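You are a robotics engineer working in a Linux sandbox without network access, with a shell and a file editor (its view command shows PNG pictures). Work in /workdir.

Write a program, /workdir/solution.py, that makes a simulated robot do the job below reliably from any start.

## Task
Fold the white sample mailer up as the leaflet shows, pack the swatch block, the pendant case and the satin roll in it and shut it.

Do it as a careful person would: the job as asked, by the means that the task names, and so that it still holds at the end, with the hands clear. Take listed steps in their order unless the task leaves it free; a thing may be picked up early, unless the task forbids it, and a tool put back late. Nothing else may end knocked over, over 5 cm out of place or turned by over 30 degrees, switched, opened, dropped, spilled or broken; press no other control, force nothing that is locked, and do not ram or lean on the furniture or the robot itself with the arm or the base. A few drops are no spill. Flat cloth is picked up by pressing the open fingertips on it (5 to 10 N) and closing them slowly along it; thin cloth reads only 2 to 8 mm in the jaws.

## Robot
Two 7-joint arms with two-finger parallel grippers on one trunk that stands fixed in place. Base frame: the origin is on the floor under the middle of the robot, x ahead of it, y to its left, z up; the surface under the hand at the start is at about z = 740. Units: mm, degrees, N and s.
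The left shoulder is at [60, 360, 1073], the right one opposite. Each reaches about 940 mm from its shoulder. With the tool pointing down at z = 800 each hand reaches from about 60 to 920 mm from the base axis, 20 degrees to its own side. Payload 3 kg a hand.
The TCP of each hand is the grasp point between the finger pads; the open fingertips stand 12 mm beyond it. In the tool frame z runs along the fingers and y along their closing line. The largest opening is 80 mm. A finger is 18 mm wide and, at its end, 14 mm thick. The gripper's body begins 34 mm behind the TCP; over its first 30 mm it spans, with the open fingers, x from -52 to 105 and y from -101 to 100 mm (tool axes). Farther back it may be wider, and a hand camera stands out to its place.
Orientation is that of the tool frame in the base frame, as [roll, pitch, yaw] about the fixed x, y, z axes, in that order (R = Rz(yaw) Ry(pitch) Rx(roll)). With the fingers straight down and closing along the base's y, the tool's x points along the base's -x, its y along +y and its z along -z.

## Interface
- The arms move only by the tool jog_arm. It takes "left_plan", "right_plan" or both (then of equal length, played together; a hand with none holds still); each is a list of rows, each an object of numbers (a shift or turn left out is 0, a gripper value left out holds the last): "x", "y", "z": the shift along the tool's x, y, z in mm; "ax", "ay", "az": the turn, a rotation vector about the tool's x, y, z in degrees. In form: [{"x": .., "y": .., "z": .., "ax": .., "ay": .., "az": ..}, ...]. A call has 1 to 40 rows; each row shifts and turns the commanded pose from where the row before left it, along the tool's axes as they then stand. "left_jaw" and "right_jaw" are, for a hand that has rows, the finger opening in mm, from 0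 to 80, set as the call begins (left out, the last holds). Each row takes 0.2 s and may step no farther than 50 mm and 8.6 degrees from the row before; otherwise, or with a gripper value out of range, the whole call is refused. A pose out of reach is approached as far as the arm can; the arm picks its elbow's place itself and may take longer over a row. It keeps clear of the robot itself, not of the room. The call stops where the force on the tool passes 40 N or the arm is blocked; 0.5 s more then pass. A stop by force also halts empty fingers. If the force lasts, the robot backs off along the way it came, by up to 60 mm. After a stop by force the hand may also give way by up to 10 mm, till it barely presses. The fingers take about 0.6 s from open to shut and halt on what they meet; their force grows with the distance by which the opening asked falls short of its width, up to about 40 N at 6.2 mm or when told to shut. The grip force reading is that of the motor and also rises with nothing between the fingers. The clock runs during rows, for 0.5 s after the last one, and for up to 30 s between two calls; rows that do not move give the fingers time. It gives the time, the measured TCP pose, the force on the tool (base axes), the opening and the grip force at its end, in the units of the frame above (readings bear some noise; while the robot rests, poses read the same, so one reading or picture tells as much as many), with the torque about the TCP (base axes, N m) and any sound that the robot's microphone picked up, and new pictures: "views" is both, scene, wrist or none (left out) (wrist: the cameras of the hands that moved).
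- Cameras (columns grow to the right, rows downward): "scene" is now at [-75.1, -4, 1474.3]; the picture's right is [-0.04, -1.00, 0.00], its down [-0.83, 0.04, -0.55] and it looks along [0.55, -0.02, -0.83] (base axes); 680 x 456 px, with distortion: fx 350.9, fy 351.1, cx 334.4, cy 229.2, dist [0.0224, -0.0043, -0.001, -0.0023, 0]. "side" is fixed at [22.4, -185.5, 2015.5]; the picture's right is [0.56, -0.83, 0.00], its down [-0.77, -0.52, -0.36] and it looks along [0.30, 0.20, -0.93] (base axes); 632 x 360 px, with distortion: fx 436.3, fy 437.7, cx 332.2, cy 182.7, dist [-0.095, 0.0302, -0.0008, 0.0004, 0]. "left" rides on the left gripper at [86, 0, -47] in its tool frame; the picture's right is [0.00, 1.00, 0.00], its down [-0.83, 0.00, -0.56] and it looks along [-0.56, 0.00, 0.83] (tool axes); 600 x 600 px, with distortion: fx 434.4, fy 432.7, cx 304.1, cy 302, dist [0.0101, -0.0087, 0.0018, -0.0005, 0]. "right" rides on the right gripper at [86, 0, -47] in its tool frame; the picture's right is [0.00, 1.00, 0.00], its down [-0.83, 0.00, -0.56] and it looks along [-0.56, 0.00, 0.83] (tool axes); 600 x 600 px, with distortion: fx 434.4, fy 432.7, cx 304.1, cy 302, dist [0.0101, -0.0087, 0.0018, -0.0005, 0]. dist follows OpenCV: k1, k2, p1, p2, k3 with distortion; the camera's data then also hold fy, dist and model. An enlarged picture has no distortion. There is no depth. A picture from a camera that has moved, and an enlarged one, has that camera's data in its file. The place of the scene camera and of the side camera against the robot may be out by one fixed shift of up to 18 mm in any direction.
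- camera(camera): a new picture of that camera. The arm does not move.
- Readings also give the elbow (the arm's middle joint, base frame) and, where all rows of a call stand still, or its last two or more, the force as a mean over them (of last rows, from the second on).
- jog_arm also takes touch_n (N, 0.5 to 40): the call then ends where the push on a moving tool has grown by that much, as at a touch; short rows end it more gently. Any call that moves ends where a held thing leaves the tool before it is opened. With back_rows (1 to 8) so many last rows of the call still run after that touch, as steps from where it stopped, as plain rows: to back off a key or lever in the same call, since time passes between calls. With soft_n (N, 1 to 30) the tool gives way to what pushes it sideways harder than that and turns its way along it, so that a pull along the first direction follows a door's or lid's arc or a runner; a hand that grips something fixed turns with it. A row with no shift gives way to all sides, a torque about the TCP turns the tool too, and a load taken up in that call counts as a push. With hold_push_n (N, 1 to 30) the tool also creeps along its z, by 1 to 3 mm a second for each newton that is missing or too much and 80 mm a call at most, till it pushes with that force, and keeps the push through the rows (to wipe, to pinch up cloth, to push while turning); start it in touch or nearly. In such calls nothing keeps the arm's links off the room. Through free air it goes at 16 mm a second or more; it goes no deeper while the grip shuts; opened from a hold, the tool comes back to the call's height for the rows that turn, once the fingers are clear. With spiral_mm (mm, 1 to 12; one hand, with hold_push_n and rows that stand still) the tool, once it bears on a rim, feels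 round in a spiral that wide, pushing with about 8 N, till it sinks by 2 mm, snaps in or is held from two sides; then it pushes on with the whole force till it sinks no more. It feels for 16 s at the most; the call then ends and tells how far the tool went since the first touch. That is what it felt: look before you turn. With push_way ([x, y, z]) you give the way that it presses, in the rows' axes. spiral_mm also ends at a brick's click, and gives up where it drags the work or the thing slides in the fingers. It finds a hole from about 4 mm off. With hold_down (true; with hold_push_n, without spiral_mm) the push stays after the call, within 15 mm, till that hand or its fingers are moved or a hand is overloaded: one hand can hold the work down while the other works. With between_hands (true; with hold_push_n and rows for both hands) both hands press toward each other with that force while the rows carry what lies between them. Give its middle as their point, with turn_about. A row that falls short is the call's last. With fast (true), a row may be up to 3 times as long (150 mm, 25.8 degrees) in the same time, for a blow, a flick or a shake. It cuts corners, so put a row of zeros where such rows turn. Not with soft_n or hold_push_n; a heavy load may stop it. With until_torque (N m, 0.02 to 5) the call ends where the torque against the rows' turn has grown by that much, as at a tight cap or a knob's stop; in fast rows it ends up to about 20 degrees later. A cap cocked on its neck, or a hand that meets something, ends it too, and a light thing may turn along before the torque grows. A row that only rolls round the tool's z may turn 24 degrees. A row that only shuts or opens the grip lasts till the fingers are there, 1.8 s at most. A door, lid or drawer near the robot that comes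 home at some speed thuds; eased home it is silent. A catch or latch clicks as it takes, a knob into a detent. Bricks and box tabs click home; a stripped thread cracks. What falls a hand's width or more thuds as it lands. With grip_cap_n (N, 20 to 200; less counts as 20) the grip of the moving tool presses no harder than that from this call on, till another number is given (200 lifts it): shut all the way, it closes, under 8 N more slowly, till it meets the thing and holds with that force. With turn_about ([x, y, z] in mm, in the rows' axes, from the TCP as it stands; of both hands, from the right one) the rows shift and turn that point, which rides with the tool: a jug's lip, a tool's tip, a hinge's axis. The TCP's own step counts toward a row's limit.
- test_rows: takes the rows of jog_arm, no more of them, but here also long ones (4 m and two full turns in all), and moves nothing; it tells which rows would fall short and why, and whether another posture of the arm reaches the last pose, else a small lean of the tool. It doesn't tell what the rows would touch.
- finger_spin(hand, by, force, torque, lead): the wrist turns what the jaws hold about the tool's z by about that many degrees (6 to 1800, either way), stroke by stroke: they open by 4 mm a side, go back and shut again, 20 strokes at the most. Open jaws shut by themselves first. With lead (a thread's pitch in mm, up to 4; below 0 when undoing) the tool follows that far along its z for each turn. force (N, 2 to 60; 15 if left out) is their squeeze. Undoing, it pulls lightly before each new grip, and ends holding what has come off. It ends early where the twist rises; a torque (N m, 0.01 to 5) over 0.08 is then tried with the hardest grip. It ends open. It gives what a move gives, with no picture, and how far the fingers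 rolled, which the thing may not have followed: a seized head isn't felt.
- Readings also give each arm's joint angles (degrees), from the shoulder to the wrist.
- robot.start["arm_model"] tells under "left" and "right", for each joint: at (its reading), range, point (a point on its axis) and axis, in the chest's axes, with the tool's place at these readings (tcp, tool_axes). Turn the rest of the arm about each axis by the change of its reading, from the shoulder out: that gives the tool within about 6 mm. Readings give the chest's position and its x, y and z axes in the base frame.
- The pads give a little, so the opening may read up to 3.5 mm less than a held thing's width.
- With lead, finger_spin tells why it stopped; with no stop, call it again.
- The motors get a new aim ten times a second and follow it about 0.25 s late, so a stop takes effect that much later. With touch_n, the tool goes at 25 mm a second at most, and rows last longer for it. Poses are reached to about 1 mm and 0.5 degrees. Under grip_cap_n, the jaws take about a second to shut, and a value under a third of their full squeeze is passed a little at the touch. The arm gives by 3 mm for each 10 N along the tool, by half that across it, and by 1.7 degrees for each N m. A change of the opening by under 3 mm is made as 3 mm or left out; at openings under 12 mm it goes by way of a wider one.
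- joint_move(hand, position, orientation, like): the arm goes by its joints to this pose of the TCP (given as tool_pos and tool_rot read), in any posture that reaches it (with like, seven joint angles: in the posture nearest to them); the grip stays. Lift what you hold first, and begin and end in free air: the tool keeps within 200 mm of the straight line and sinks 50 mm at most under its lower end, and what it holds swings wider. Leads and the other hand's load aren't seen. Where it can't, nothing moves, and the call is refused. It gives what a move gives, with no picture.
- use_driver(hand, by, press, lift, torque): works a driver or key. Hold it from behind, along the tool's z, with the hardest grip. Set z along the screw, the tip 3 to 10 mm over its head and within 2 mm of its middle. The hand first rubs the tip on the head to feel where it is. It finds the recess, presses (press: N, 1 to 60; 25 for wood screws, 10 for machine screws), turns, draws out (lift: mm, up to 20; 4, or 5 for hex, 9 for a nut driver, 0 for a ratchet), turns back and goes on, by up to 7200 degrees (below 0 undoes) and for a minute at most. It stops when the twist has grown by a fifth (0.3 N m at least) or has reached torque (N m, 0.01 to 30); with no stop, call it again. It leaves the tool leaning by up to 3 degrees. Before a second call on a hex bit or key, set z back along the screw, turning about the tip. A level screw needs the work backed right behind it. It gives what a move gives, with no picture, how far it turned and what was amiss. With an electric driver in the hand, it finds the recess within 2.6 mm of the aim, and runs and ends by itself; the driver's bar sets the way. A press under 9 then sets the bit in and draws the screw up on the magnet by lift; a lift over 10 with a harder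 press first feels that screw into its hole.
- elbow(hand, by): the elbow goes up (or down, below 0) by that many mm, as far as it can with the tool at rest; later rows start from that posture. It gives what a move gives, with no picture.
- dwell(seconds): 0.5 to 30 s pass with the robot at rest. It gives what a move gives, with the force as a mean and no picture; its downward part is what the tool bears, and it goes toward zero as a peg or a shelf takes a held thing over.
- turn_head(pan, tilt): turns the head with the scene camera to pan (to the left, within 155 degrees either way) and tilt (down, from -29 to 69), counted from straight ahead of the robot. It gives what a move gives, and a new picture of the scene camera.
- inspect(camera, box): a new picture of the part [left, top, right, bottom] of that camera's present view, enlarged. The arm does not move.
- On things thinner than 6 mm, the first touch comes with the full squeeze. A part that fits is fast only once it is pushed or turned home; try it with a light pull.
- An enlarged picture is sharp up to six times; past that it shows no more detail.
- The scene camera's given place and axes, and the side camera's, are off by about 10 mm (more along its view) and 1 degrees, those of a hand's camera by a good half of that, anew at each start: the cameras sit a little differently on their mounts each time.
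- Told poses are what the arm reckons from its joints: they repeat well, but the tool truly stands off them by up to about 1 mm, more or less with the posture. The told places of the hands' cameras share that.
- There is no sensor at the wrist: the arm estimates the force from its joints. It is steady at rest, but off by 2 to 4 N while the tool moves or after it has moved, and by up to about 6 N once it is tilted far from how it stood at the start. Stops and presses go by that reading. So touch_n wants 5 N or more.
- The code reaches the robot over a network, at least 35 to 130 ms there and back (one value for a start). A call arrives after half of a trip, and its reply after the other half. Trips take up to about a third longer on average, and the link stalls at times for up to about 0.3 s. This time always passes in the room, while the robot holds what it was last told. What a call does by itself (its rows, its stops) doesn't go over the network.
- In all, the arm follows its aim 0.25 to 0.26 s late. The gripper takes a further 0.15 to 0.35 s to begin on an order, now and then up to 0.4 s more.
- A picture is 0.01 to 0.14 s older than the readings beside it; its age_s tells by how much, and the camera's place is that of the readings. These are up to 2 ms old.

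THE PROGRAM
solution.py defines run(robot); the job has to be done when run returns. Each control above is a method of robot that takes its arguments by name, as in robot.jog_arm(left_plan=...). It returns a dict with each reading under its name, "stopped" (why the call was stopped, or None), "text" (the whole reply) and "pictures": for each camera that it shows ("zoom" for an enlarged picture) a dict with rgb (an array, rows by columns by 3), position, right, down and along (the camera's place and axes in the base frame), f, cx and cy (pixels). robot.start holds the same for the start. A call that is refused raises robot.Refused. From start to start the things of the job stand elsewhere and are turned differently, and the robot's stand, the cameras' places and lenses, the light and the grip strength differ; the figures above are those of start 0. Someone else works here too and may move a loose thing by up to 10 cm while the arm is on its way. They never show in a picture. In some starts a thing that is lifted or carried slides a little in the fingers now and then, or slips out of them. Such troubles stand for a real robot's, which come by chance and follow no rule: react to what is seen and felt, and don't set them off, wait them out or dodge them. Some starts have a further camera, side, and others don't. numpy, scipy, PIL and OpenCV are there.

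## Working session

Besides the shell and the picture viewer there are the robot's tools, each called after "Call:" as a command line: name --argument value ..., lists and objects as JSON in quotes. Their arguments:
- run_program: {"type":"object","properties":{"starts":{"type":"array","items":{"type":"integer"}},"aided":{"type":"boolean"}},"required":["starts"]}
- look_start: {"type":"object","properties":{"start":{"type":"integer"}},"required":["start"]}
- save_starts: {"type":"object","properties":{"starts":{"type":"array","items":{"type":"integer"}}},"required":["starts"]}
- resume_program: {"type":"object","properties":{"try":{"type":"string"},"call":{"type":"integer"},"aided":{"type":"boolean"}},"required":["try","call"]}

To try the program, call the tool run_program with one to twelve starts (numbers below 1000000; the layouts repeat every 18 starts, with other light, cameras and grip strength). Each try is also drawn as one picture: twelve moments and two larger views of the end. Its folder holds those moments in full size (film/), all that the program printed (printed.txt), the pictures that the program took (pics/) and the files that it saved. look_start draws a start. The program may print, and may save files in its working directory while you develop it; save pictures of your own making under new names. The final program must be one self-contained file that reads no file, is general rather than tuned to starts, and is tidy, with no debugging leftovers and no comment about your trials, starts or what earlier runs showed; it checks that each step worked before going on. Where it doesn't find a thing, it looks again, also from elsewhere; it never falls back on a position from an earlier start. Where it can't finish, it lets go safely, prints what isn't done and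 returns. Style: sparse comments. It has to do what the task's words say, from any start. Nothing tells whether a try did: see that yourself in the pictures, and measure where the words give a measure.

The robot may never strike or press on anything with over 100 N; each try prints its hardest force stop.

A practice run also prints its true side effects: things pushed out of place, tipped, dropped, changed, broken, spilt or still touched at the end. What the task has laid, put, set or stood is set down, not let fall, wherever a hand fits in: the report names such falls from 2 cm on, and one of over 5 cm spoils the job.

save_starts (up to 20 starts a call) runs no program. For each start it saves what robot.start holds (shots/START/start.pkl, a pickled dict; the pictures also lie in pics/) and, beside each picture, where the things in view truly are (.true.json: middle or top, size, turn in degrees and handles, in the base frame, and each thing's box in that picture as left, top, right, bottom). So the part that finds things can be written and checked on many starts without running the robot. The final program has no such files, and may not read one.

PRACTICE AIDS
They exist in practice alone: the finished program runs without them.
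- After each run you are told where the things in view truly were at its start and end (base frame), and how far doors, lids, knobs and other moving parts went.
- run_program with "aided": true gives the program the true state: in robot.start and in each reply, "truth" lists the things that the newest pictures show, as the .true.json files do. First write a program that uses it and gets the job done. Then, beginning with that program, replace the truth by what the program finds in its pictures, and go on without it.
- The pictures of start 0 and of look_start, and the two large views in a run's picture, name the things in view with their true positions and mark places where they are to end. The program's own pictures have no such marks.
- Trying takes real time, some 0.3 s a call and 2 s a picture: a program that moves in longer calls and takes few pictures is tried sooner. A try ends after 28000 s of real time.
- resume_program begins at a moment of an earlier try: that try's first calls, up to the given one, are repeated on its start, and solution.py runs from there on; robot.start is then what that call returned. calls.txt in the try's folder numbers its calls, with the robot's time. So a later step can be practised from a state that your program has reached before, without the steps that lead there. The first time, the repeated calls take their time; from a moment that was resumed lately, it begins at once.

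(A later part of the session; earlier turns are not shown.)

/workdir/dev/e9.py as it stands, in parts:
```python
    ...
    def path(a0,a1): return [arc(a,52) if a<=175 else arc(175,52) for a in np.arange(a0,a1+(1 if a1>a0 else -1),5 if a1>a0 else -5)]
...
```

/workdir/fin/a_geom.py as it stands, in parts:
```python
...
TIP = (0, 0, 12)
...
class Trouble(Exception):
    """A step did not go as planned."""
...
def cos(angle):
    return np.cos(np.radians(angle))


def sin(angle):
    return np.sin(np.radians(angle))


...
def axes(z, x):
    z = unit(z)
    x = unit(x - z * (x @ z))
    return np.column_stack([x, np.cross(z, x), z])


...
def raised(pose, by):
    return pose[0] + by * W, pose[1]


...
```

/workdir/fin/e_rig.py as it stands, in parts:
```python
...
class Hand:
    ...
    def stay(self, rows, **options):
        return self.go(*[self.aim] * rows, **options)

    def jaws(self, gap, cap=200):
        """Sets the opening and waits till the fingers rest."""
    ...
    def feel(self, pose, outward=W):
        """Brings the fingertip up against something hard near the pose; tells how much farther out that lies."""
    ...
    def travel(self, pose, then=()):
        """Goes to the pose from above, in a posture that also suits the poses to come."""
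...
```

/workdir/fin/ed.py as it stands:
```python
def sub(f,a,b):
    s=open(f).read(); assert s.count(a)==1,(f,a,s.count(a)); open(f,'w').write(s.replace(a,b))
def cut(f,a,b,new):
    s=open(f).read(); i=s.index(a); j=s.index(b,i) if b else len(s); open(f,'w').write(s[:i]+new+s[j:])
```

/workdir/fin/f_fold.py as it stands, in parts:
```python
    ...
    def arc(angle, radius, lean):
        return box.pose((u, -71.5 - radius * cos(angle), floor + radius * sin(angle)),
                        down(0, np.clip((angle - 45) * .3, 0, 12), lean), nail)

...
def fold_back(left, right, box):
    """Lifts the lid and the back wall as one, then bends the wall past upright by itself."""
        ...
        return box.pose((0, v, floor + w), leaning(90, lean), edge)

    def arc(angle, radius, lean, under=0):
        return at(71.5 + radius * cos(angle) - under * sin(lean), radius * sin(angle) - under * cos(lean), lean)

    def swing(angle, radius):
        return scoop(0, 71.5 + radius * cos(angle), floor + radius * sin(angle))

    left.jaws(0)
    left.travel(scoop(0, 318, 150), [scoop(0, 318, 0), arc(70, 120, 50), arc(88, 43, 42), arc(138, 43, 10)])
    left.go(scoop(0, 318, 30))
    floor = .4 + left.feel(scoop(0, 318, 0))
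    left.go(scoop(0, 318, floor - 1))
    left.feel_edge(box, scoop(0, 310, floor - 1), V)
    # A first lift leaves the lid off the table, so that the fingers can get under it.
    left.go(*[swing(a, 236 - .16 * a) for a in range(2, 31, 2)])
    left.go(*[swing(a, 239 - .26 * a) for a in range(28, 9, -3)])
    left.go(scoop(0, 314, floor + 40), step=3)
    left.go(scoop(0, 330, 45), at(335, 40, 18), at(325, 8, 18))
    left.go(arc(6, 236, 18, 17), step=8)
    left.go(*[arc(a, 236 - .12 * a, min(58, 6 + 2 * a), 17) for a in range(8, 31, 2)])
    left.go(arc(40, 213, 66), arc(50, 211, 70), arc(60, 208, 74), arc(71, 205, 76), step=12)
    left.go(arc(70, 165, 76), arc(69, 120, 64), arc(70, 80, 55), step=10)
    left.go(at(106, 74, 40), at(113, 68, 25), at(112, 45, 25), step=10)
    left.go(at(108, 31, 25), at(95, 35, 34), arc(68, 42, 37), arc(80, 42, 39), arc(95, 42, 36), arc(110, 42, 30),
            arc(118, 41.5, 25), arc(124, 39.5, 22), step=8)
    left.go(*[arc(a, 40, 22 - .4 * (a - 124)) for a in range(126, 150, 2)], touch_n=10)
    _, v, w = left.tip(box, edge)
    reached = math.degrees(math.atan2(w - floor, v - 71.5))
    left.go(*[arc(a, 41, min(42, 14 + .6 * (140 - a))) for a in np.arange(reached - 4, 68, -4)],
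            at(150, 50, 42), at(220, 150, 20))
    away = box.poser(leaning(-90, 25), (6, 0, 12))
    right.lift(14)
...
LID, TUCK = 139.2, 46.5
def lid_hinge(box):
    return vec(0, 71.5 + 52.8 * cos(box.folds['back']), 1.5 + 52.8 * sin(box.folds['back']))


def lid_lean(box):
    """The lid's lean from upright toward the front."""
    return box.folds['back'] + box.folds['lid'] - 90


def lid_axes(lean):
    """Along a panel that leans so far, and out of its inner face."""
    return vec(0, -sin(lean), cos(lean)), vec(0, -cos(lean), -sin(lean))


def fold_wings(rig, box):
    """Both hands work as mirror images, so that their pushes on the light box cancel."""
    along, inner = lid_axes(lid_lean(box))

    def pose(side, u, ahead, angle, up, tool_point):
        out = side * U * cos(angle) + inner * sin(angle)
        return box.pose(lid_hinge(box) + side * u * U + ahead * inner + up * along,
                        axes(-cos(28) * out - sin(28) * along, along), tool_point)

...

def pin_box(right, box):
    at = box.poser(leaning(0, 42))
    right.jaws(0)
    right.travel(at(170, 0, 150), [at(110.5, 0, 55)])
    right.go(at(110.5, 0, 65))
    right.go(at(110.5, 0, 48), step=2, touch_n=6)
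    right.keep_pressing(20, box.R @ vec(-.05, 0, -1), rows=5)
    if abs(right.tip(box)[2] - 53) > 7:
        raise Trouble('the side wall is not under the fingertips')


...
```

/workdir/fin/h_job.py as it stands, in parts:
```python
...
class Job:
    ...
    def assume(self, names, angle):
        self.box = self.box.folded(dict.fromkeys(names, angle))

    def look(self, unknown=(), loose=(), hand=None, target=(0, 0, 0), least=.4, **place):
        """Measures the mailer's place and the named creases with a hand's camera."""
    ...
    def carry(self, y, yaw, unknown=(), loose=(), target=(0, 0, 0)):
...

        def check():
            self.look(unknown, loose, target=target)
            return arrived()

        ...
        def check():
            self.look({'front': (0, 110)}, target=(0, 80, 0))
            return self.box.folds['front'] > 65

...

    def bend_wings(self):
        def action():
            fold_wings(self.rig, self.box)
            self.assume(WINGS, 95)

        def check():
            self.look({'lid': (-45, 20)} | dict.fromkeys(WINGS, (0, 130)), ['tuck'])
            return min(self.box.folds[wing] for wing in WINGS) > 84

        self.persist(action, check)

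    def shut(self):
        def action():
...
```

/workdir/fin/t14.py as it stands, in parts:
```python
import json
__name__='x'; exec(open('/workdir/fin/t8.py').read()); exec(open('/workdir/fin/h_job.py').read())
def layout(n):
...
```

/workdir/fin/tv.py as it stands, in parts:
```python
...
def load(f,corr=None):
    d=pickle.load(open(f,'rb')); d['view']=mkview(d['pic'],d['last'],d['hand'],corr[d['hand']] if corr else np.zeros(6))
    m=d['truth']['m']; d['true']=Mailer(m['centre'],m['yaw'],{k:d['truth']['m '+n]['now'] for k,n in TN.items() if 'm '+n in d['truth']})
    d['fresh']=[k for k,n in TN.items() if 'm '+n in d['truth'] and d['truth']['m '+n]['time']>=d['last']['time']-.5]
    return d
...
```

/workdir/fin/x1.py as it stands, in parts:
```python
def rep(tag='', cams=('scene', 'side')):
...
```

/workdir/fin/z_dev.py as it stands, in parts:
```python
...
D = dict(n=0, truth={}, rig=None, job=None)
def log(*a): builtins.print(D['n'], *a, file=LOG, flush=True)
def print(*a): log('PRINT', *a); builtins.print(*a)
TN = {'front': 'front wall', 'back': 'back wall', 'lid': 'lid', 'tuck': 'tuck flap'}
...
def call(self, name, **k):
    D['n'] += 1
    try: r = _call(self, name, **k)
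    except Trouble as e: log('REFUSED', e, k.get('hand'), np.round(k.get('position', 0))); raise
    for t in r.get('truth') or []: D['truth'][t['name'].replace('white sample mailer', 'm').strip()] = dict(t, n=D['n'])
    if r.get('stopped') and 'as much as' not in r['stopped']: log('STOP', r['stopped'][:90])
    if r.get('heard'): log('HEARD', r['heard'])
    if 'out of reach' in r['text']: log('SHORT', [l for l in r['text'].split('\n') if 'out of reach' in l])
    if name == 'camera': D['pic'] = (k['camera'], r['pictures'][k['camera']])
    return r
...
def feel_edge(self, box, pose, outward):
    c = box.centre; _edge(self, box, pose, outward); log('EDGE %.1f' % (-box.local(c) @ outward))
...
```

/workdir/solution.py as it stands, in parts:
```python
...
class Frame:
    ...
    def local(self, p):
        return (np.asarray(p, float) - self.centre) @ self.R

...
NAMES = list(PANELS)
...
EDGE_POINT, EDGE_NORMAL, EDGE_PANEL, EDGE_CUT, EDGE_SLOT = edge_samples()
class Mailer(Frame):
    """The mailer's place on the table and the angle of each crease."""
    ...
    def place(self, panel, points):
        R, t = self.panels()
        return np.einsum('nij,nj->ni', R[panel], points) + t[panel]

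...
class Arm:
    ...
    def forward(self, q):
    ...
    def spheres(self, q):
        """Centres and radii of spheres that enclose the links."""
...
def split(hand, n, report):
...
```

```bash
cd /workdir; W=210 fin/lg 1 .
```

```text
== runs/115_start3 412 742.9 s camera
376 > fold_wings
384 2 |  lid=-15.7 Lt=93.9 | m [1.2 2.1] ('l', [-2.0, 1.0, 1.0], [-119.3, 101.1, 150.5], 49.9) ('r', [-0.0, -1.0, 0.0], [119.6, 100.6, 149.6], 49.9)
386 8 |  lid=-15.8 Lt=93.9 | m [0.3 1. ] ('l', [-1.0, 1.0, 1.0], [-119.6, 101.1, 150.1], 2.8) ('r', [-0.0, -0.0, -1.0], [119.2, 100.6, 150.2], 2.8)
388 11 |  lid=-16.5 Lw=55.2 Lt=93.9 Li=85.3 Rw=54.0 | m [-1.6  0.6] ('l', [-1.0, -1.0, 2.0], [-110.0, 84.1, 155.9], 2.8) ('r', [1.0, -1.0, 0.0], [109.8, 83.6, 155.4], 2.8)
390 7 |  lid=-16.6 Lw=30.4 Lt=93.9 Li=85.3 Rw=29.7 | m [-0.8  1.8] ('l', [-2.0, -1.0, 1.0], [-116.7, 90.8, 154.0], 2.8) ('r', [2.0, -1.0, -1.0], [116.5, 90.8, 154.0], 2.8)
392 3 |  lid=-16.4 Lw=25.4 Lt=93.9 Li=85.3 Rw=24.7 | m [-0.8  1.8] ('l', [-0.0, -1.0, 2.0], [-116.6, 90.8, 154.1], 35.9) ('r', [0.0, -1.0, -1.0], [116.5, 90.8, 154.1], 35.9)
394 1 |  lid=-16.4 Lw=25.4 Lt=93.9 Li=85.3 Rw=24.7 | m [-0.8  1.8] ('l', [-0.0, 2.0, 2.0], [-151.2, 71.4, 159.6], 35.9) ('r', [0.0, -0.0, 0.0], [150.6, 72.0, 160.0], 35.9)
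396 2 |  lid=-16.3 Lw=25.6 Lt=93.9 Li=85.3 Rw=25.4 | m [-0.8  1.8] ('l', [-2.0, 2.0, 1.0], [-141.3, 103.8, 148.2], 35.9) ('r', [1.0, -0.0, -1.0], [141.4, 104.2, 147.4], 35.6)
398 6 |  lid=-16.1 Lw=103.0 Lt=93.9 Rw=100.8 | m [-1.   2.8] ('l', [-5.0, -0.0, 2.0], [-94.8, 86.9, 153.3], 36.1) ('r', [3.0, -1.0, 0.0], [94.9, 86.8, 153.1], 35.9)
400 3 |  lid=-16.4 Lw=122.5 Lt=93.9 Li=85.3 Rw=111.9 | m [-3.   2.4] ('l', [-6.0, 0.0, 1.0], [-86.6, 89.1, 152.5], 31.3) ('r', [4.0, -1.0, -1.0], [87.3, 89.2, 152.6], 31.3)
402 3 |  lid=-16.3 Lw=153.0 Lt=93.9 Rw=135.4 | m [-9.   2.4] ('l', [-4.0, 1.0, 1.0], [-74.5, 93.3, 151.0], 20.7) ('r', [1.0, -1.0, -1.0], [74.5, 92.7, 151.6], 21.2)
404 8 |  lid=-16.6 Lw=172.0 Lt=93.9 Rw=172.0 | m [-9.8  1.2] ('l', [-1.0, -1.0, 1.0], [-74.2, 100.1, 149.0], 6.9) ('r', [-1.0, -2.0, 0.0], [74.5, 100.1, 149.1], 4.4)
406 4 |  lid=-16.8 Lw=165.1 Lt=93.9 Rw=156.0 | m [-9.7  0.2] ('l', [-1.0, 1.0, 1.0], [-74.5, 97.2, 150.0], 12.2) ('r', [-0.0, -1.0, -1.0], [74.3, 96.9, 150.0], 10.8)
408 3 |  lid=-16.6 Lw=147.1 Lt=93.9 Rw=101.0 | m [-11.6  -0.1] ('l', [-1.0, 1.0, 2.0], [-86.6, 92.0, 151.5], 22.3) ('r', [-0.0, -1.0, -1.0], [86.4, 92.3, 151.8], 21.9)
410 5 |  lid=-15.5 Lw=95.6 Lt=93.9 Li=85.3 Rw=95.4 | m [-12.    1.8] ('l', [1.0, 1.0, 0.0], [-116.6, 88.2, 152.2], 30.1) ('r', [-2.0, -0.0, -1.0], [116.1, 88.5, 152.9], 29.9)
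412 1 |  lid=-15.5 Lw=95.6 Lt=93.9 Li=85.3 Rw=95.4 | m [-12.    1.8] ('l', [-0.0, 0.0, -0.0], [-168.8, 89.0, 152.3], 30.1) ('r', [-1.0, -1.0, -1.0], [168.9, 88.7, 152.3], 29.9)
```

```bash
cd /workdir/fin; cp x_common.py x1.py; cat >> x1.py <<'E'
def run(robot):
    j = Job(robot); left, right, box = j.left, j.right, j.box
    right.hold = None
    go = left.go; n = [0]
    def r(tag):
        rep(tag, ('side', 'scene')); log('     Rj', j.rig.now['right_joint angles'], j.rig.now['right_elbow'])
    def g(*p, **k):
        n[0] += 1
        if len(p) == 8 and k.get('step') == 8 or n[0] > 99:
            for i in range(0, len(p), 1):
                try: go(*p[i:i + 1], **k)
                finally: r(f'{i}/{len(p)}')
            raise Trouble('enough')
        x = go(*p, **k)
        if len(p) in (3, 4, 12): r(f'all {len(p)}')
        return x
    left.go = g
    try: fold_back(left, right, box)
    except Trouble as e: log(e)
WATCH = ('lid', 'back', 'front')
E
./mk run=114_start11 at=fold_back extra=x1.py
```

```text
resume 114_start11 75
```

Call:
resume_program --try "114_start11" --call 75 --aided true

```text
start 11: the program ran to its end; ended at 191 s after 54 calls; force stops 0; side effects: sample mailer is still touched; sample mailer back is still touched; sample mailer flap is still touched; picture: runs/116_start11/film.png
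truly, at the start (base frame, mm): white sample mailer middle [411.0, 187.0, 741.0], turned -75.0 degrees; swatch block middle [536.0, -131.0, 758.0], turned -83.0 degrees; white sample mailer inside top [415.0, 188.0, 743.0], turned -75.0 degrees; pendant case middle [451.0, -137.0, 758.0], turned -90.0 degrees; satin roll middle [366.0, -144.0, 758.0], turned -86.0 degrees; white sample mailer back wall middle [506.0, 212.0, 741.0], turned to -0.0 degrees (shut 90.0, open 0.0); white sample mailer lid middle [599.0, 236.0, 741.0], turned to 0.0 degrees (shut 90.0, open 0.0); white sample mailer left back ear middle [470.0, 344.0, 741.0], turned to 0.0 degrees (shut 90.0, open 0.0); white sample mailer left outer wall middle [377.0, 318.0, 741.0], turned to 0.0 degrees (shut 90.0, open 0.0); white sample mailer right back ear middle [539.0, 79.0, 741.0], turned to 0.0 degrees (shut 90.0, open 0.0); white sample mailer right outer wall middle [445.0, 57.0, 741.0], turned to 0.0 degrees (shut 90.0, open 0.0); white sample mailer front wall middle [316.0, 163.0, 741.0], turned to 0.0 degrees (shut 90.0, open 0.0); sample board middle [451.0, -137.0, 744.0], turned -86.0 degrees; white sample mailer left wall top middle [369.0, 347.0, 741.0], turned to 0.0 degrees (shut 90.0, open 0.0); white sample mailer left lid wing middle [573.0, 350.0, 741.0], turned to 0.0 degrees (shut 90.0, open 0.0); white sample mailer right lid wing middle [631.0, 124.0, 741.0], turned to 0.0 degrees (shut 90.0, open 0.0)
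truly, at the end (base frame, mm): white sample mailer middle [461.0, 196.0, 741.0], turned -15.0 degrees; swatch block middle [536.0, -131.0, 758.0], turned -83.0 degrees; white sample mailer inside top [462.0, 200.0, 743.0], turned -15.0 degrees; pendant case middle [451.0, -137.0, 758.0], turned -90.0 degrees; satin roll middle [366.0, -144.0, 758.0], turned -86.0 degrees; white sample mailer back wall middle [475.0, 251.0, 764.0], turned to 123.6 degrees (shut 90.0, open 0.0); white sample mailer front wall middle [441.0, 121.0, 767.0], turned to 76.1 degrees (shut 90.0, open 0.0); white sample mailer lid middle [460.0, 194.0, 840.0], turned to 5.8 degrees (shut 90.0, open 0.0); white sample mailer left front ear middle [308.0, 155.0, 766.0], turned to -1.0 degrees (shut 90.0, open 0.0); white sample mailer left outer wall middle [330.0, 230.0, 742.0], turned to 0.1 degrees (shut 90.0, open 0.0); white sample mailer left lid wing middle [347.0, 222.0, 842.0], turned to 0.1 degrees (shut 90.0, open 0.0); white sample mailer left back ear middle [343.0, 286.0, 763.0], turned to 0.1 degrees (shut 90.0, open 0.0); white sample mailer right back ear middle [608.0, 216.0, 763.0], turned to 0.2 degrees (shut 90.0, open 0.0); white sample mailer right lid wing middle [572.0, 162.0, 842.0], turned to 0.2 degrees (shut 90.0, open 0.0); white sample mailer left wall top middle [301.0, 238.0, 742.0], turned to -0.0 degrees (shut 90.0, open 0.0); white sample mailer right outer wall middle [591.0, 161.0, 742.0], turned to 0.2 degrees (shut 90.0, open 0.0)
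truly, parts that move: white sample mailer back wall turns from 90 (shut) to 0 (open) degrees: -0 at the start, -0 to 123.6 on the way, 123.6 at the end; white sample mailer lid turns from 90 (shut) to 0 (open) degrees: 0 at the start, 0 to 40.4 on the way, 5.8 at the end; white sample mailer left back ear turns from 90 (shut) to 0 (open) degrees: 0 at the start, 0 to 0.1 on the way, 0.1 at the end; white sample mailer left outer wall turns from 90 (shut) to 0 (open) degrees: 0 at the start, 0 to 0.1 on the way, 0.1 at the end; white sample mailer right back ear turns from 90 (shut) to 0 (open) degrees: 0 at the start, 0 to 0.2 on the way, 0.2 at the end; white sample mailer right outer wall turns from 90 (shut) to 0 (open) degrees: 0 at the start, 0 to 0.2 on the way, 0.2 at the end; white sample mailer front wall turns from 90 (shut) to 0 (open) degrees: 0 at the start, 0 to 135.2 on the way, 76.1 at the end; white sample mailer left wall top turns from 90 (shut) to 0 (open) degrees: 0 at the start, 0 to 0 on the way, -0 at the end
```

```bash
cd /workdir; W=210 fin/lg 1 . | grep -v Rj; fin/lg 1 Rj | sed -n '2p;6p;$p'
```

```text
== runs/116_start11 129 191.3 s camera
75 > fold_back left right
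78 all 4 |  F=76.2 | m [0.8 0.5] ('r', [-2.0, -4.0, 24.0], [-20.0, -38.3, 6.9], 0.0)
86 EDGE 0.3
92 all 3 |  F=76.1 lid=6.9 | m [1.7 0.5] ('l', [2.0, 1.0, -2.0], [0.2, 334.0, 6.0], 0.0) ('r', [-2.0, -4.0, 24.0], [-19.9, -38.5, 6.9], 0.0)
96 all 12 |  F=76.1 B=12.1 lid=23.2 | m [0.8 0.3] ('l', [2.0, 2.0, -2.0], [0.4, 263.1, 99.9], 0.0) ('r', [-2.0, -3.0, 23.0], [-19.9, -38.6, 6.9], 0.0)
99 all 4 |  F=76.1 B=52.8 lid=24.6 | m [1.7 0.5] ('l', [1.0, 2.0, -2.0], [0.2, 141.1, 185.8], 0.0) ('r', [-2.0, -3.0, 23.0], [-19.9, -38.5, 6.9], 0.0)
102 all 3 |  F=76.1 B=64.1 lid=16.7 | m [1.7 0.5] ('l', [2.0, 2.0, 0.0], [0.5, 105.7, 68.1], 0.0) ('r', [-2.0, -3.0, 23.0], [-19.9, -38.4, 6.9], 0.0)
105 all 3 |  F=76.1 B=66.2 lid=19.7 | m [1.7 0.5] ('l', [3.0, 2.0, 0.0], [1.1, 121.3, 42.4], 0.0) ('r', [-1.0, -4.0, 23.0], [-19.9, -38.4, 6.9], 0.0)
108 0/8 |  F=76.1 B=56.2 lid=40.4 | m [1.7 0.5] ('l', [2.0, 7.0, 3.0], [1.0, 117.6, 29.2], 0.0) ('r', [-2.0, -3.0, 23.0], [-19.9, -38.4, 6.9], 0.0)
111 1/8 |  F=76.1 B=65.2 lid=28.2 | m [1.7 0.5] ('l', [1.0, 3.0, -1.0], [0.5, 102.5, 31.0], 0.0) ('r', [-2.0, -4.0, 24.0], [-19.9, -38.4, 6.9], 0.0)
114 2/8 |  F=76.1 B=68.3 lid=26.2 | m [1.7 0.5] ('l', [3.0, 4.0, -2.0], [0.6, 95.2, 34.4], 0.0) ('r', [-2.0, -4.0, 24.0], [-19.9, -38.4, 6.9], 0.0)
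117 3/8 |  F=76.1 B=78.5 lid=17.3 | m [1.7 0.5] ('l', [2.0, 7.0, -1.0], [0.4, 87.9, 36.2], 0.0) ('r', [-2.0, -5.0, 24.0], [-19.9, -38.4, 6.9], 0.0)
120 4/8 |  F=76.1 B=95.3 lid=17.2 | m [1.7 0.5] ('l', [2.0, 6.0, -1.0], [0.5, 76.6, 37.4], 0.0) ('r', [-2.0, -2.0, 22.0], [-19.9, -38.4, 6.9], 0.0)
123 5/8 |  F=76.1 B=109.7 lid=17.2 | m [1.7 0.5] ('l', [2.0, 7.0, 1.0], [1.3, 67.1, 36.0], 0.0) ('r', [-1.0, -3.0, 23.0], [-19.9, -38.4, 6.9], 0.0)
126 6/8 |  B=118.2 lid=12.8 | m [1.7 0.5] ('l', [1.0, 6.0, 1.0], [0.4, 62.2, 34.0], 0.0) ('r', [-2.0, -3.0, 23.0], [-19.9, -38.4, 6.9], 0.0)
129 7/8 |  B=123.6 lid=5.8 | m [1.7 0.5] ('l', [1.0, 5.0, 6.0], [0.4, 59.5, 31.9], 0.0) ('r', [-2.0, -4.0, 24.0], [-19.9, -38.4, 6.9], 0.0)
129 enough
78      Rj [39.9, 43.8, 17.4, 117.9, 24.7, -4.4, -49.5] [255.9, -164.1, 1246.1]
102      Rj [39.9, 43.8, 17.4, 117.9, 24.6, -4.4, -49.4] [256.1, -164.0, 1245.9]
129      Rj [39.9, 43.9, 17.3, 117.9, 24.5, -4.4, -49.3] [256.1, -164.0, 1245.9]
```

```bash
cd /workdir/fin; cp x_common.py x1.py; cat >> x1.py <<'E'
def run(robot):
    j = Job(robot); log(robot.start['text'][:900]); rep('x')
WATCH = ('lid', 'back', 'front')
E
./mk run=114_start11 at=fold_back extra=x1.py
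```

```text
resume 114_start11 75
```

Call:
resume_program --try "114_start11" --call 94 --aided true

```text
start 11: the program ran to its end; ended at 182 s after 2 calls; force stops 1, the hardest at 40 N; side effects: sample mailer is still touched; sample mailer flap is still touched; picture: runs/117_start11/film.png
truly, at the start (base frame, mm): white sample mailer middle [411.0, 187.0, 741.0], turned -75.0 degrees; swatch block middle [536.0, -131.0, 758.0], turned -83.0 degrees; white sample mailer inside top [415.0, 188.0, 743.0], turned -75.0 degrees; pendant case middle [451.0, -137.0, 758.0], turned -90.0 degrees; satin roll middle [366.0, -144.0, 758.0], turned -86.0 degrees; white sample mailer back wall middle [506.0, 212.0, 741.0], turned to -0.0 degrees (shut 90.0, open 0.0); white sample mailer lid middle [599.0, 236.0, 741.0], turned to 0.0 degrees (shut 90.0, open 0.0); white sample mailer left back ear middle [470.0, 344.0, 741.0], turned to 0.0 degrees (shut 90.0, open 0.0); white sample mailer left outer wall middle [377.0, 318.0, 741.0], turned to 0.0 degrees (shut 90.0, open 0.0); white sample mailer right back ear middle [539.0, 79.0, 741.0], turned to 0.0 degrees (shut 90.0, open 0.0); white sample mailer right outer wall middle [445.0, 57.0, 741.0], turned to 0.0 degrees (shut 90.0, open 0.0); white sample mailer front wall middle [316.0, 163.0, 741.0], turned to 0.0 degrees (shut 90.0, open 0.0); sample board middle [451.0, -137.0, 744.0], turned -86.0 degrees; white sample mailer left wall top middle [369.0, 347.0, 741.0], turned to 0.0 degrees (shut 90.0, open 0.0); white sample mailer left lid wing middle [573.0, 350.0, 741.0], turned to 0.0 degrees (shut 90.0, open 0.0); white sample mailer right lid wing middle [631.0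, 124.0, 741.0], turned to 0.0 degrees (shut 90.0, open 0.0)
truly, at the end (base frame, mm): white sample mailer middle [448.0, 154.0, 741.0], turned -14.0 degrees; swatch block middle [536.0, -131.0, 758.0], turned -83.0 degrees; pendant case middle [451.0, -137.0, 758.0], turned -90.0 degrees; satin roll middle [366.0, -144.0, 758.0], turned -86.0 degrees; white sample mailer back wall middle [470.0, 240.0, 762.0], turned to 50.3 degrees (shut 90.0, open 0.0); white sample mailer front wall middle [429.0, 78.0, 767.0], turned to 75.6 degrees (shut 90.0, open 0.0); white sample mailer lid middle [478.0, 273.0, 850.0], turned to 24.9 degrees (shut 90.0, open 0.0); white sample mailer left outer wall middle [317.0, 186.0, 742.0], turned to 0.1 degrees (shut 90.0, open 0.0); white sample mailer right lid wing middle [591.0, 246.0, 853.0], turned to 0.2 degrees (shut 90.0, open 0.0); white sample mailer left front ear middle [296.0, 111.0, 766.0], turned to -1.0 degrees (shut 90.0, open 0.0); white sample mailer left wall top middle [288.0, 194.0, 742.0], turned to -0.0 degrees (shut 90.0, open 0.0); white sample mailer left back ear middle [336.0, 272.0, 761.0], turned to 0.1 degrees (shut 90.0, open 0.0); white sample mailer left lid wing middle [365.0, 302.0, 853.0], turned to 0.1 degrees (shut 90.0, open 0.0); white sample mailer right back ear middle [602.0, 206.0, 761.0], turned to 0.2 degrees (shut 90.0, open 0.0); white sample mailer right outer wall middle [579.0, 121.0, 742.0], turned to 0.2 degrees (shut 90.0, open 0.0); white sample mailer tuck flap middle [484.0, 296.0, 940.0], turned to 1.9 degrees (shut 90.0, open 0.0)
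truly, parts that move: white sample mailer back wall turns from 90 (shut) to 0 (open) degrees: -0 at the start, -0 to 65.6 on the way, 50.3 at the end; white sample mailer lid turns from 90 (shut) to 0 (open) degrees: 0 at the start, 0 to 25.2 on the way, 24.9 at the end; white sample mailer left back ear turns from 90 (shut) to 0 (open) degrees: 0 at the start, 0 to 0.1 on the way, 0.1 at the end; white sample mailer left outer wall turns from 90 (shut) to 0 (open) degrees: 0 at the start, 0 to 0.1 on the way, 0.1 at the end; white sample mailer right back ear turns from 90 (shut) to 0 (open) degrees: 0 at the start, 0 to 0.2 on the way, 0.2 at the end; white sample mailer right outer wall turns from 90 (shut) to 0 (open) degrees: 0 at the start, 0 to 0.2 on the way, 0.2 at the end; white sample mailer front wall turns from 90 (shut) to 0 (open) degrees: 0 at the start, 0 to 76.2 on the way, 75.6 at the end; white sample mailer left wall top turns from 90 (shut) to 0 (open) degrees: 0 at the start, 0 to 0 on the way, -0 at the end
```

```bash
cd /workdir; W=400 fin/lg 1 . 
```

```text
== runs/117_start11 96 181.5 s camera
75 time: 181.3
left_tool_pos: [493.1, 313.8, 779.5]
left_tool_rot: [-180.0, 26.8, 74.8]
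left_force: [3.3, 1.9, 0.2]
left_torque: [-0.25, 0.23, 0.12]
left_finger_gap: 0.0
left_grasp_force: 30.1
left_joint angles: [-41.3, 27.7, 38.4, 142.4, 19.0, 26.0, -127.9]
left_elbow: [247.0, 456.0, 1323.1]
right_tool_pos: [428.8, 159.3, 758.1]
right_tool_rot: [-179.8, 25.5, -105.4]
right_force: [-0.2, 0.3, -0.1]
right_torque: [0.02, 0.21, 0.09]
right_finger_gap: 0.0
right_grasp_force: 0.1
right_joint angles: [39.6, 43.7, 17.5, 118.1, 24.4, -4.4, -49.3]
right_elbow: [255.9, -165.2, 1246.9]
left joints allow a turn about the tool's z of: [140.0, -270.0]
the left forearm leant on something, up to 13 N
chest position: [0.2, 0.3, 1073.0]
chest axes: [[1.0, 0.0001, -0.0001], [-0.0001, 1.0, -0.0002], [0.0001, 0.0002, 1.0]]
head pan, tilt: [4.9, 55.2]
stops so far: 1, the hardest at 40 N
stopped in row 4 (right 
77 x |  F=75.6 B=50.3 lid=24.8 | m [  0.3 -43.1] ('l', [3.0, 3.0, 0.0], [1.6, 117.5, 28.8], 0.0) ('r', [-0.0, 0.0, -0.0], [-19.6, -37.9, 7.3], 0.0)
```

```bash
cd /workdir/fin; python3 - <<'E'
import sys; sys.path.insert(0,'/workdir/fin')
from ed import *
sub('z_dev.py',"    if r.get('heard'):","    if 'leant' in r['text']: log('LEANT', [l for l in r['text'].split('\\n') if 'leant' in l])\n    if r.get('heard'):")
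E
./mk final; cat > t16.py <<'E'
import sys,pickle; sys.path.insert(0,'/workdir')
from solution import *
np.set_printoptions(precision=0,suppress=True,linewidth=200)
s=pickle.load(open('/workdir/shots/0/start.pkl','rb'))
arm=Arm('left',s['arm_model']['left'],s['chest position'],s['chest axes'])
q=np.radians([-41.3, 27.7, 38.4, 142.4, 19.0, 26.0, -127.9])
C,r=arm.spheres(q)
box=Mailer((459,196),-15,{'back':66,'lid':20})
P=box.place(EDGE_PANEL,EDGE_POINT)
for k in range(7):
    d=np.linalg.norm(P[:,None]-C[None,10*k:10*k+10],axis=2)-r[10*k]
    i,j=np.unravel_index(d.argmin(),d.shape); print(k,d.min().round(),NAMES[EDGE_PANEL[i]],box.local(P[i]),box.local(C[10*k+j]))
p,R,pts,ax=arm.forward(q); print(box.local(pts))
E
python3 t16.py; ls ../runs/117_start11/pics ../runs/116_start11/pics | tail -40 | tr '\n' ' '
```

```text
0 267.0 left wing [-140.  101.  164.] [-428.   55.  333.]
1 339.0 tuck [-79. 106. 233.] [-272.  197.  583.]
2 178.0 tuck [-79. 106. 233.] [-143.  204.  452.]
3 -2.0 tuck [-19. 106. 235.] [-17. 110. 278.]
4 -15.0 tuck [-30. 106. 235.] [-28. 123. 271.]
5 12.0 tuck [-69. 106. 235.] [-67. 168. 249.]
6 35.0 lid [  3. 103. 189.] [  2. 182. 156.]
[[-428.   55.  333.]
 [-428.   55.  333.]
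 [-346.  177.  613.]
 [-272.  197.  583.]
 [ -67.  168.  249.]
 [ -67.  168.  249.]
 [   2.  168.  129.]]
130_scene.json 130_scene.png 132_side.json 132_side.png 133_scene.json 133_scene.png 135_side.json 135_side.png 136_scene.json 136_scene.png 138_side.json 138_side.png 139_scene.json 139_scene.png 141_side.json 141_side.png 142_scene.json 142_scene.png 144_side.json 144_side.png 145_scene.json 145_scene.png 147_side.json 147_side.png 148_scene.json 148_scene.png 150_side.json 150_side.png 151_scene.json 151_scene.png 153_side.json 153_side.png 154_scene.json 154_scene.png  ../runs/117_start11/pics: 124_scene.json 124_scene.png 125_side.json 125_side.png 
```

```bash
cd /workdir/fin; cat > /tmp/e5.py <<'E'
import sys; sys.path.insert(0,'/workdir/fin')
from ed import *
cut('f_fold.py',"""    left.jaws(0)
    left.travel(scoop(0, 318, 150)""","    left.go(arc(6, 236, 18, 17), step=8)",'''    later = [arc(70, 120, 50), arc(88, 43, 42), arc(138, 43, 10)]
    left.jaws(0)
    if box.folds['back'] + box.folds['lid'] < 4:
        # A first lift leaves the lid off the table, so that the fingers can get under it.
        left.travel(scoop(0, 318, 150), [scoop(0, 318, 0), *later])
        left.go(scoop(0, 318, 30))
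        floor = .4 + left.feel(scoop(0, 318, 0))
        left.go(scoop(0, 318, floor - 1))
        left.feel_edge(box, scoop(0, 310, floor - 1), V)
        left.go(*[swing(a, 236 - .16 * a) for a in range(2, 31, 2)])
        left.go(*[swing(a, 239 - .26 * a) for a in range(28, 9, -3)])
        left.go(scoop(0, 314, floor + 40), step=3)
        left.go(scoop(0, 330, 45))
    else:
        left.travel(at(335, 150, 18), later)
    left.go(at(335, 40, 18), at(325, 8, 18))
''')
sub('f_fold.py',"left.go(at(106, 74, 40), at(113, 68, 25), at(112, 45, 25), step=10)","left.go(at(106, 74, 44), at(114, 68, 36), at(115, 45, 34), step=10)")
sub('f_fold.py',"left.go(at(108, 31, 25), at(95, 35, 34),","left.go(at(110, 31, 33), at(95, 35, 35),")
cut('f_fold.py',"def fold_wings(","def pin_box(",'''def from_side(box, side, u, ahead, up, angle=0, tool_point=TIP):
    """A pose beside the open lid, with the fingers along a wing that is bent by the angle."""
    along, inner = lid_axes(lid_lean(box))
    out = side * U * cos(angle) + inner * sin(angle)
    return box.pose(lid_hinge(box) + side * u * U + ahead * inner + up * along,
                    axes(-cos(28) * out - sin(28) * along, along), tool_point)


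def hold_lid(hand, box):
    """Takes a corner of the tuck flap, as the light box would slide away from a push on a wing."""
    def at(u):
        return from_side(box, hand.side, u, 0, LID + 20 + (u - 68) * .5)

    hand.jaws(50)
    hand.travel(raised(at(130), 40), [at(68)])
    hand.go(at(130), at(68))
    if not 1.5 < hand.jaws(0, cap=25) < 5:
        raise Trouble('the tuck flap is not between the fingers')
    return at(130)


def fold_wing(hand, box):
    """Starts the wing's crease, rolls the wing round with the front finger and presses it flat on the lid."""
    def grip(angle, depth=22):
        return from_side(box, hand.side, 97.3 + depth * cos(angle), depth * sin(angle), 100, angle)

    def push(gap, *places, **options):
        hand.go(*[from_side(box, hand.side, u, ahead - gap / 2, 106, 0, (9, 0, 12)) for u, ahead in places], **options)

    flat = box.folds[hand.name + ' wing'] < 20
    hand.jaws(50 if flat else 36)
    hand.travel(raised(grip(0, 68), 40), [grip(0), grip(55), grip(0, -25)])
    if flat:
        hand.go(grip(0, 68), grip(0))
        if not 1.5 < hand.jaws(0, cap=20) < 5:
            raise Trouble('the wing is not between the fingers')
        hand.go(*[grip(a) for a in (*range(5, 56, 5), 50, 45, 40, 35, 30, 30, 30)])
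        hand.stay(3, jaw=36)
        hand.go(grip(30, 62))
    push(36, (152, 15), (137, 15))
    push(36, (132, 18), (127, 24), (120, 29.5), (110, 33), (99, 33.5), (90, 32.5), step=6)
    push(30, (90, 28), (90, 28), (82, 27.5), jaw=30, step=4)
    push(22, (82, 20), (82, 20), (70, 19.5), jaw=22, step=4)
    push(12, (70, 10), (70, 10), *[(70, 6.5)] * 6, jaw=0, step=4)
    push(12, *[(70, 10)] * 4, jaw=12)
    push(22, (70, 20), (70, 20), (82, 20), jaw=22, step=4)
    push(30, (82, 28), (82, 28), (90, 28), (100, 28), (112, 28), jaw=30, step=3)
    push(30, (165, 28))


''')
cut('h_job.py',"    def bend_wings(","        def check():\n            self.look({'lid': (-45, 20)}",'''    def bend_wings(self):
        def action():
            for hand, holder in (self.rig.hands, self.rig.hands[::-1]):
                wing = hand.name + ' wing'
                if self.box.folds[wing] <= 84:
                    way_out = hold_lid(holder, self.box)
                    fold_wing(hand, self.box)
                    self.assume([wing], 95)
                    holder.jaws(40)
                    holder.go(way_out)

''')
sub('z_dev.py',"fold_wings","hold_lid fold_wing")
E
python3 /tmp/e5.py; sed -n '/lock_right/,$p' ../runs/114_start5/log.txt | cut -c1-330 | tail -n +6
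```

```text
130 > fold_ears left
144 FIT left q0.91 [457. 211.] -90 mv [0. 0.] err [-0.1 -0.7] -0.2 F 69/69 B 59/59 lid -0/-0 Lfe 86/85 Lbe 88
144 > pin_ears left
158   < pin_ears None ('l', [-96.3, 0.1, 47.8], 37.5)
164 FIT right q0.88 [458. 211.] -90 mv [1. 0.] err [-0.6 -0.3] -0.2 F 89/92 B 92/92 lid -37/-38 tuck -3/-1 Rfe 1 Rbe -1
164 > fold_ears right
178 FIT right q0.80 [457. 210.] -90 mv [ 1. -0.] err [ 0.2 -0.7] -0.3 lid -34/-38 tuck -3 Rfe 101/100 Rbe 105/104
178 > roll_side right
189 EDGE -0.3
194 EDGE -0.4
205   < roll_side None ('r', [98.9, 0.8, 14.9], 22.7)
205 > seat_side right 2
206 STOP stopped in row 3 (right hand): the held thing left the tool; the commanded pose is now the
256 SEAT 14.0/102.6/15.6 14.0/101.9/16.2 9.5/104.2/15.7 10.1/103.9/15.8 9.2/104.7/15.9 9.2/104.8/12.3 9.5/105.1/12.2 15.7/104.9/12.1 15.7/104.8/12.1 15.7/104.7/12.7 13.7/102.3/17.1 13.4/102.4/17.5 9.2/104.4/17.3 10.1/104.0/17.2 9.0/104.7/17.0 9.0/104.9/12.7 9.2/105.3/12.5 15.7/105.6/12.4 15.7/105.6/12.3 15.7/106.1/12.8 12.3/103.
258 > unpin_ears left
260 PRINT Backing out: the tabs of the right side do not go home
269 FIT right q0.87 [460. 211.] -90 mv [-0.  2.] err [ 0.1 -0.3] -0.5 F 73/77 B 66/67 lid -18/-19 tuck -3/-1 Ro 51/51 Rt 89/39 Ri 89/67
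274 FIT left q0.80 [459. 211.] -90 mv [ 0. -1.] err [ 0.2 -0.9] -0.5 F 73/77 B 67/67 lid -20/-19 Lfe 86/86 Lbe 88/87 Ri 90/67
274 > pin_ears left
288   < pin_ears None ('l', [-96.0, 3.0, 48.4], 38.4)
291 FIT right q0.73 [458. 206.] -91 mv [ 4. -1.] err [-0.4  0.9] -0.5 F 88/92 B 92/92 lid -40/-41 Lfe 102/94 Lbe 102/96
291 > roll_side right
291 > catch_side right
296 STOP stopped in row 7 (right hand): the force on the tool passed its limit at 44 N (the reading
299 > unpin_ears left
301 PRINT Backing out: stopped in row 7 (right hand): the force on the tool passed its limit at 44 N (the readings are from after the stop); the commanded pose is now the measured one
310 FIT right q0.62 [464. 220.] -93 mv [-14.   6.] err [-0.2  0.5] -0.3 F 73/77 B 65/65 lid -20/-22 Ro 40/41 Rt 89/41 Ri 90/69
315 FIT left q0.87 [464. 220.] -93 mv [-0. -1.] err [-0.5 -0.2] -0.3 F 73/77 B 65/65 lid -22/-22 Lfe 86/85 Lbe 73/69
315 > pin_ears left
328 STOP stopped in row 3 (left hand): the force on the tool passed its limit at 40 N (the readings
328 PRINT Backing out: stopped in row 3 (left hand): the force on the tool passed its limit at 40 N (the readings are from after the stop); the commanded pose is now the measured one
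334 FIT right q0.77 [441. 222.] -89 mv [ -1. -23.] err [-0.4  0.1] 0.1 F 73/77 B 48/45 lid -25/-21 Ro 42/41 Rt 53/37 Ri 53/64
336 PRINT Stopped: it did not work in several tries. Not done: fold the ears in and lock the right side; lock the left side; pack the samples; fold the wings of the lid; shut the lid.
```

```bash
cd /workdir; grep -h SEAT runs/114_start5/log.txt | tr ' ' '\n' | tail -n +3 | paste - - - - - - - - - -; for d in runs/113_* runs/114_*; do echo -n "$d: "; grep -h -E 'SEAT|HEARD' $d/log.txt | awk '/SEAT/{printf "[%d last %s %s %s %s] ", NF-2, $(NF-4), $(NF-3), $(NF-2), $NF} /HEARD/{printf "h"}'; echo; done
```

```text
14.0/102.6/15.6	14.0/101.9/16.2	9.5/104.2/15.7	10.1/103.9/15.8	9.2/104.7/15.9	9.2/104.8/12.3	9.5/105.1/12.2	15.7/104.9/12.1	15.7/104.8/12.1	15.7/104.7/12.7
13.7/102.3/17.1	13.4/102.4/17.5	9.2/104.4/17.3	10.1/104.0/17.2	9.0/104.7/17.0	9.0/104.9/12.7	9.2/105.3/12.5	15.7/105.6/12.4	15.7/105.6/12.3	15.7/106.1/12.8
12.3/103.3/16.0	12.3/103.0/16.5	9.2/104.3/16.6	9.8/103.8/16.7	9.0/104.7/16.7	9.0/104.6/14.7	9.5/105.2/13.8	15.7/104.9/12.4	15.7/104.7/12.3	15.7/105.1/12.6
15.7/102.0/16.1	13.7/102.4/16.5	9.2/104.9/16.2	9.8/104.5/16.0	9.0/105.2/16.0	9.0/105.1/12.5	9.2/105.4/12.4	15.4/105.4/12.2	15.4/105.5/12.1	15.4/106.0/12.8
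14.0/102.8/15.7	14.3/102.3/16.3	9.2/104.5/16.1	10.1/104.1/16.2	9.0/105.0/15.9	9.0/104.9/12.4	9.2/105.2/12.3	15.4/105.0/12.1	15.4/105.0/11.8	15.7/104.8/12.9
runs/113_start0: h[9 last 9.1/104.2/16.1 9.4/103.9/16.1 9.4/104.4/15.9 15.3/104.1/9.5] h[9 last 9.1/105.9/15.7 9.4/105.8/15.2 9.4/106.3/14.9 15.3/105.1/9.2] 
runs/113_start1: h[9 last 9.2/105.0/16.5 9.2/104.6/10.7 9.4/105.1/10.5 15.4/104.6/9.4] h[9 last 9.2/106.1/17.3 9.4/106.1/12.4 9.5/106.5/10.8 15.5/106.0/9.4] 
runs/113_start2: h[9 last 9.2/104.4/17.3 9.2/104.0/17.0 9.4/104.4/16.8 15.4/103.7/9.9] h[9 last 9.2/106.1/16.9 9.4/106.1/16.2 9.4/106.5/16.0 15.4/105.2/8.8] 
runs/113_start7: h[9 last 9.3/104.7/16.5 9.3/104.8/12.5 9.3/105.0/11.0 15.4/103.6/8.9] h[9 last 9.3/106.5/17.0 9.3/106.7/15.7 9.5/106.7/15.1 15.6/106.0/10.0] 
runs/114_start10: h[9 last 9.2/105.5/16.8 9.2/105.0/16.5 9.5/105.6/16.2 15.4/104.4/9.4] h[9 last 9.2/106.4/17.6 9.5/106.1/16.3 9.5/106.6/15.8 15.4/104.2/9.4] 
runs/114_start11: 
runs/114_start12: h[9 last 9.2/105.6/16.5 9.2/105.2/16.4 9.2/105.6/16.2 15.2/104.1/8.8] h[9 last 9.2/106.6/17.5 9.2/106.5/17.5 9.5/106.9/17.3 15.5/105.6/8.9] 
runs/114_start13: h[9 last 9.4/105.2/16.6 9.4/104.8/15.1 9.4/105.3/14.3 15.4/103.8/9.3] h[9 last 9.4/106.6/16.4 9.4/106.3/15.7 9.4/106.9/15.4 15.4/104.8/9.3] 
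runs/114_start3: h[9 last 9.2/104.2/15.8 9.2/104.1/15.4 9.2/104.3/15.0 15.4/103.8/9.4] h[9 last 9.2/106.0/17.1 9.2/105.9/17.1 9.2/106.3/16.9 15.4/104.3/9.0] 
runs/114_start5: [50 last 9.0/104.9/12.4 9.2/105.2/12.3 15.4/105.0/12.1 15.7/104.8/12.9] 
runs/114_start6: h[9 last 9.2/104.8/17.6 9.4/104.2/13.2 9.7/104.5/10.9 14.5/104.2/9.4] h[9 last 9.2/106.2/17.6 9.2/106.2/17.3 9.4/106.5/16.9 15.5/105.3/8.9] 
runs/114_start8: h[9 last 9.4/105.1/16.8 9.4/105.1/14.4 9.4/105.1/13.4 15.2/104.5/9.4] h[9 last 9.4/106.3/17.0 9.4/106.1/16.6 9.4/106.5/16.1 15.2/104.3/9.5] 
```

```bash
cd /workdir/fin; cp x_common.py x1.py; cat >> x1.py <<'E'
def run(robot):
    j = Job(robot); rep('x', ('scene', 'side', 'left', 'right'))
    for k in ('right front ear', 'right back ear', 'right inner', 'right outer', 'right roof'):
        t = D['truth'].get('m ' + TN[k]); log(k, t and (t['now'], j.box.local(t['centre'])))
WATCH = tuple(NAMES)
E
./mk run=114_start5 at=seat_side extra=x1.py; sed -n '205,216p' ../runs/114_start5/calls.txt | tr '\n' ';'
```

```text
resume 114_start5 205
205 409.8 s jog_arm;206 411.3 s jog_arm;207 412.4 s jog_arm;208 413.4 s jog_arm;209 414.9 s jog_arm;210 415.9 s jog_arm;211 416.6 s jog_arm;212 418.8 s jog_arm;213 419.9 s jog_arm;214 422.3 s jog_arm;215 423.6 s jog_arm;216 424.4 s jog_arm;
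```

Call:
resume_program --try "114_start5" --call 212 --aided true

```text
start 5: the program ran to its end; ended at 419 s after 4 calls; force stops 0; side effects: sample mailer left front ear is still touched; sample mailer left back ear is still touched; sample mailer right side is still touched; sample mailer right inner is still touched; sample mailer lid is still touched; sample mailer right roll is still touched; picture: runs/118_start5/film.png
truly, at the start (base frame, mm): white sample mailer middle [424.0, 171.0, 741.0], turned -112.0 degrees; swatch block middle [413.0, -383.0, 758.0], turned -161.0 degrees; white sample mailer inside top [428.0, 169.0, 743.0], turned -112.0 degrees; pendant case middle [389.0, -302.0, 758.0], turned -168.0 degrees; satin roll middle [365.0, -220.0, 758.0], turned -164.0 degrees; mailing box lid middle [782.0, -315.0, 900.0], turned to 25.6 degrees (shut 0.0, open 125.0); white sample mailer left lid wing middle [651.0, 203.0, 741.0], turned to 0.0 degrees (shut 90.0, open 0.0); white sample mailer lid middle [604.0, 97.0, 741.0], turned to 0.0 degrees (shut 90.0, open 0.0); sample board middle [389.0, -302.0, 744.0], turned -164.0 degrees; white sample mailer tuck flap middle [690.0, 61.0, 741.0], turned to 0.0 degrees (shut 90.0, open 0.0); white sample mailer left back ear middle [566.0, 260.0, 741.0], turned to 0.0 degrees (shut 90.0, open 0.0); white sample mailer back wall middle [515.0, 133.0, 741.0], turned to -0.0 degrees (shut 90.0, open 0.0); leaflet middle [917.0, 97.0, 873.0], turned -88.0 degrees; white sample mailer right lid wing middle [563.0, -12.0, 741.0], turned to 0.0 degrees (shut 90.0, open 0.0); mailing box middle [785.0, -315.0, 781.0], turned 89.0 degrees; white sample mailer left outer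 wall middle [476.0, 295.0, 741.0], turned to 0.0 degrees (shut 90.0, open 0.0)
truly, at the end (base frame, mm): white sample mailer middle [458.0, 211.0, 741.0], turned -91.0 degrees; swatch block middle [413.0, -383.0, 758.0], turned -161.0 degrees; white sample mailer inside top [462.0, 211.0, 743.0], turned -91.0 degrees; pendant case middle [389.0, -302.0, 758.0], turned -168.0 degrees; satin roll middle [365.0, -220.0, 758.0], turned -164.0 degrees; white sample mailer right outer wall middle [457.0, 103.0, 768.0], turned to 90.1 degrees (shut 90.0, open 0.0); white sample mailer right inner wall middle [457.0, 109.0, 771.0], turned to 111.7 degrees (shut 90.0, open 0.0); white sample mailer right wall top middle [457.0, 106.0, 796.0], turned to 68.3 degrees (shut 90.0, open 0.0); white sample mailer right front ear middle [418.0, 106.0, 766.0], turned to 89.7 degrees (shut 90.0, open 0.0); white sample mailer left front ear middle [420.0, 310.0, 766.0], turned to 101.6 degrees (shut 90.0, open 0.0); white sample mailer left back ear middle [499.0, 308.0, 766.0], turned to 102.5 degrees (shut 90.0, open 0.0); white sample mailer left outer wall middle [460.0, 346.0, 742.0], turned to 0.3 degrees (shut 90.0, open 0.0); white sample mailer left wall top middle [460.0, 376.0, 742.0], turned to -0.0 degrees (shut 90.0, open 0.0); white sample mailer left inner wall middle [461.0, 405.0, 742.0], turned to -0.0 degrees (shut 90.0, open 0.0); white sample mailer front wall middle [387.0, 212.0, 768.0], turned to 91.6 degrees (shut 90.0, open 0.0); white sample mailer back wall middle [529.0, 210.0, 768.0], turned to 91.6 degrees (shut 90.0, open 0.0)
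truly, parts that move: mailing box lid turns from 0 (shut) to 125 (open) degrees: 25.6 at the start, 25.6 to 25.6 on the way, 25.6 at the end; white sample mailer left lid wing turns from 90 (shut) to 0 (open) degrees: 0 at the start, -0.1 to 0.2 on the way, -0.1 at the end; white sample mailer lid turns from 90 (shut) to 0 (open) degrees: 0 at the start, -37.8 to 25.5 on the way, -36.8 at the end; white sample mailer tuck flap turns from 90 (shut) to 0 (open) degrees: 0 at the start, -1.1 to 4.4 on the way, -1 at the end; white sample mailer left back ear turns from 90 (shut) to 0 (open) degrees: 0 at the start, -1.7 to 170.1 on the way, 102.5 at the end; white sample mailer back wall turns from 90 (shut) to 0 (open) degrees: -0 at the start, -0 to 135.2 on the way, 91.6 at the end; white sample mailer right lid wing turns from 90 (shut) to 0 (open) degrees: 0 at the start, 0 to 1 on the way, 0.9 at the end; white sample mailer left outer wall turns from 90 (shut) to 0 (open) degrees: 0 at the start, 0 to 0.3 on the way, 0.3 at the end
```

```bash
cd /workdir; W=400 fin/lg 1 . ; ls runs/118_start5/pics | tail -8 | tr '\n' ' '
```

```text
== runs/118_start5 216 419.0 s camera
209 x |  F=91.6 B=91.6 lid=-36.8 Lfe=101.6 Lbe=102.5 Rfe=89.7 Rbe=89.7 Ro=90.1 Rt=68.3 Ri=111.7 | m [-0.5  0.7] ('l', [-1.0, -1.0, 21.0], [-94.1, 1.1, 48.0], 37.8) ('r', [7.0, -4.0, 22.0], [104.8, 1.1, 12.5], 9.2)
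209 right front ear (89.7, array([104.7, -38.8,  26. ]))
209 right back ear (89.7, array([105.3,  39.2,  26. ]))
209 right inner (111.7, array([101.5,   0.2,  31. ]))
209 right outer (90.1, array([107.5,   0.2,  28. ]))
209 right roof (68.3, array([104.5,   0.2,  56. ]))
254_scene.json 254_scene.png 255_side.json 255_side.png 256_left.json 256_left.png 257_right.json 257_right.png 
```

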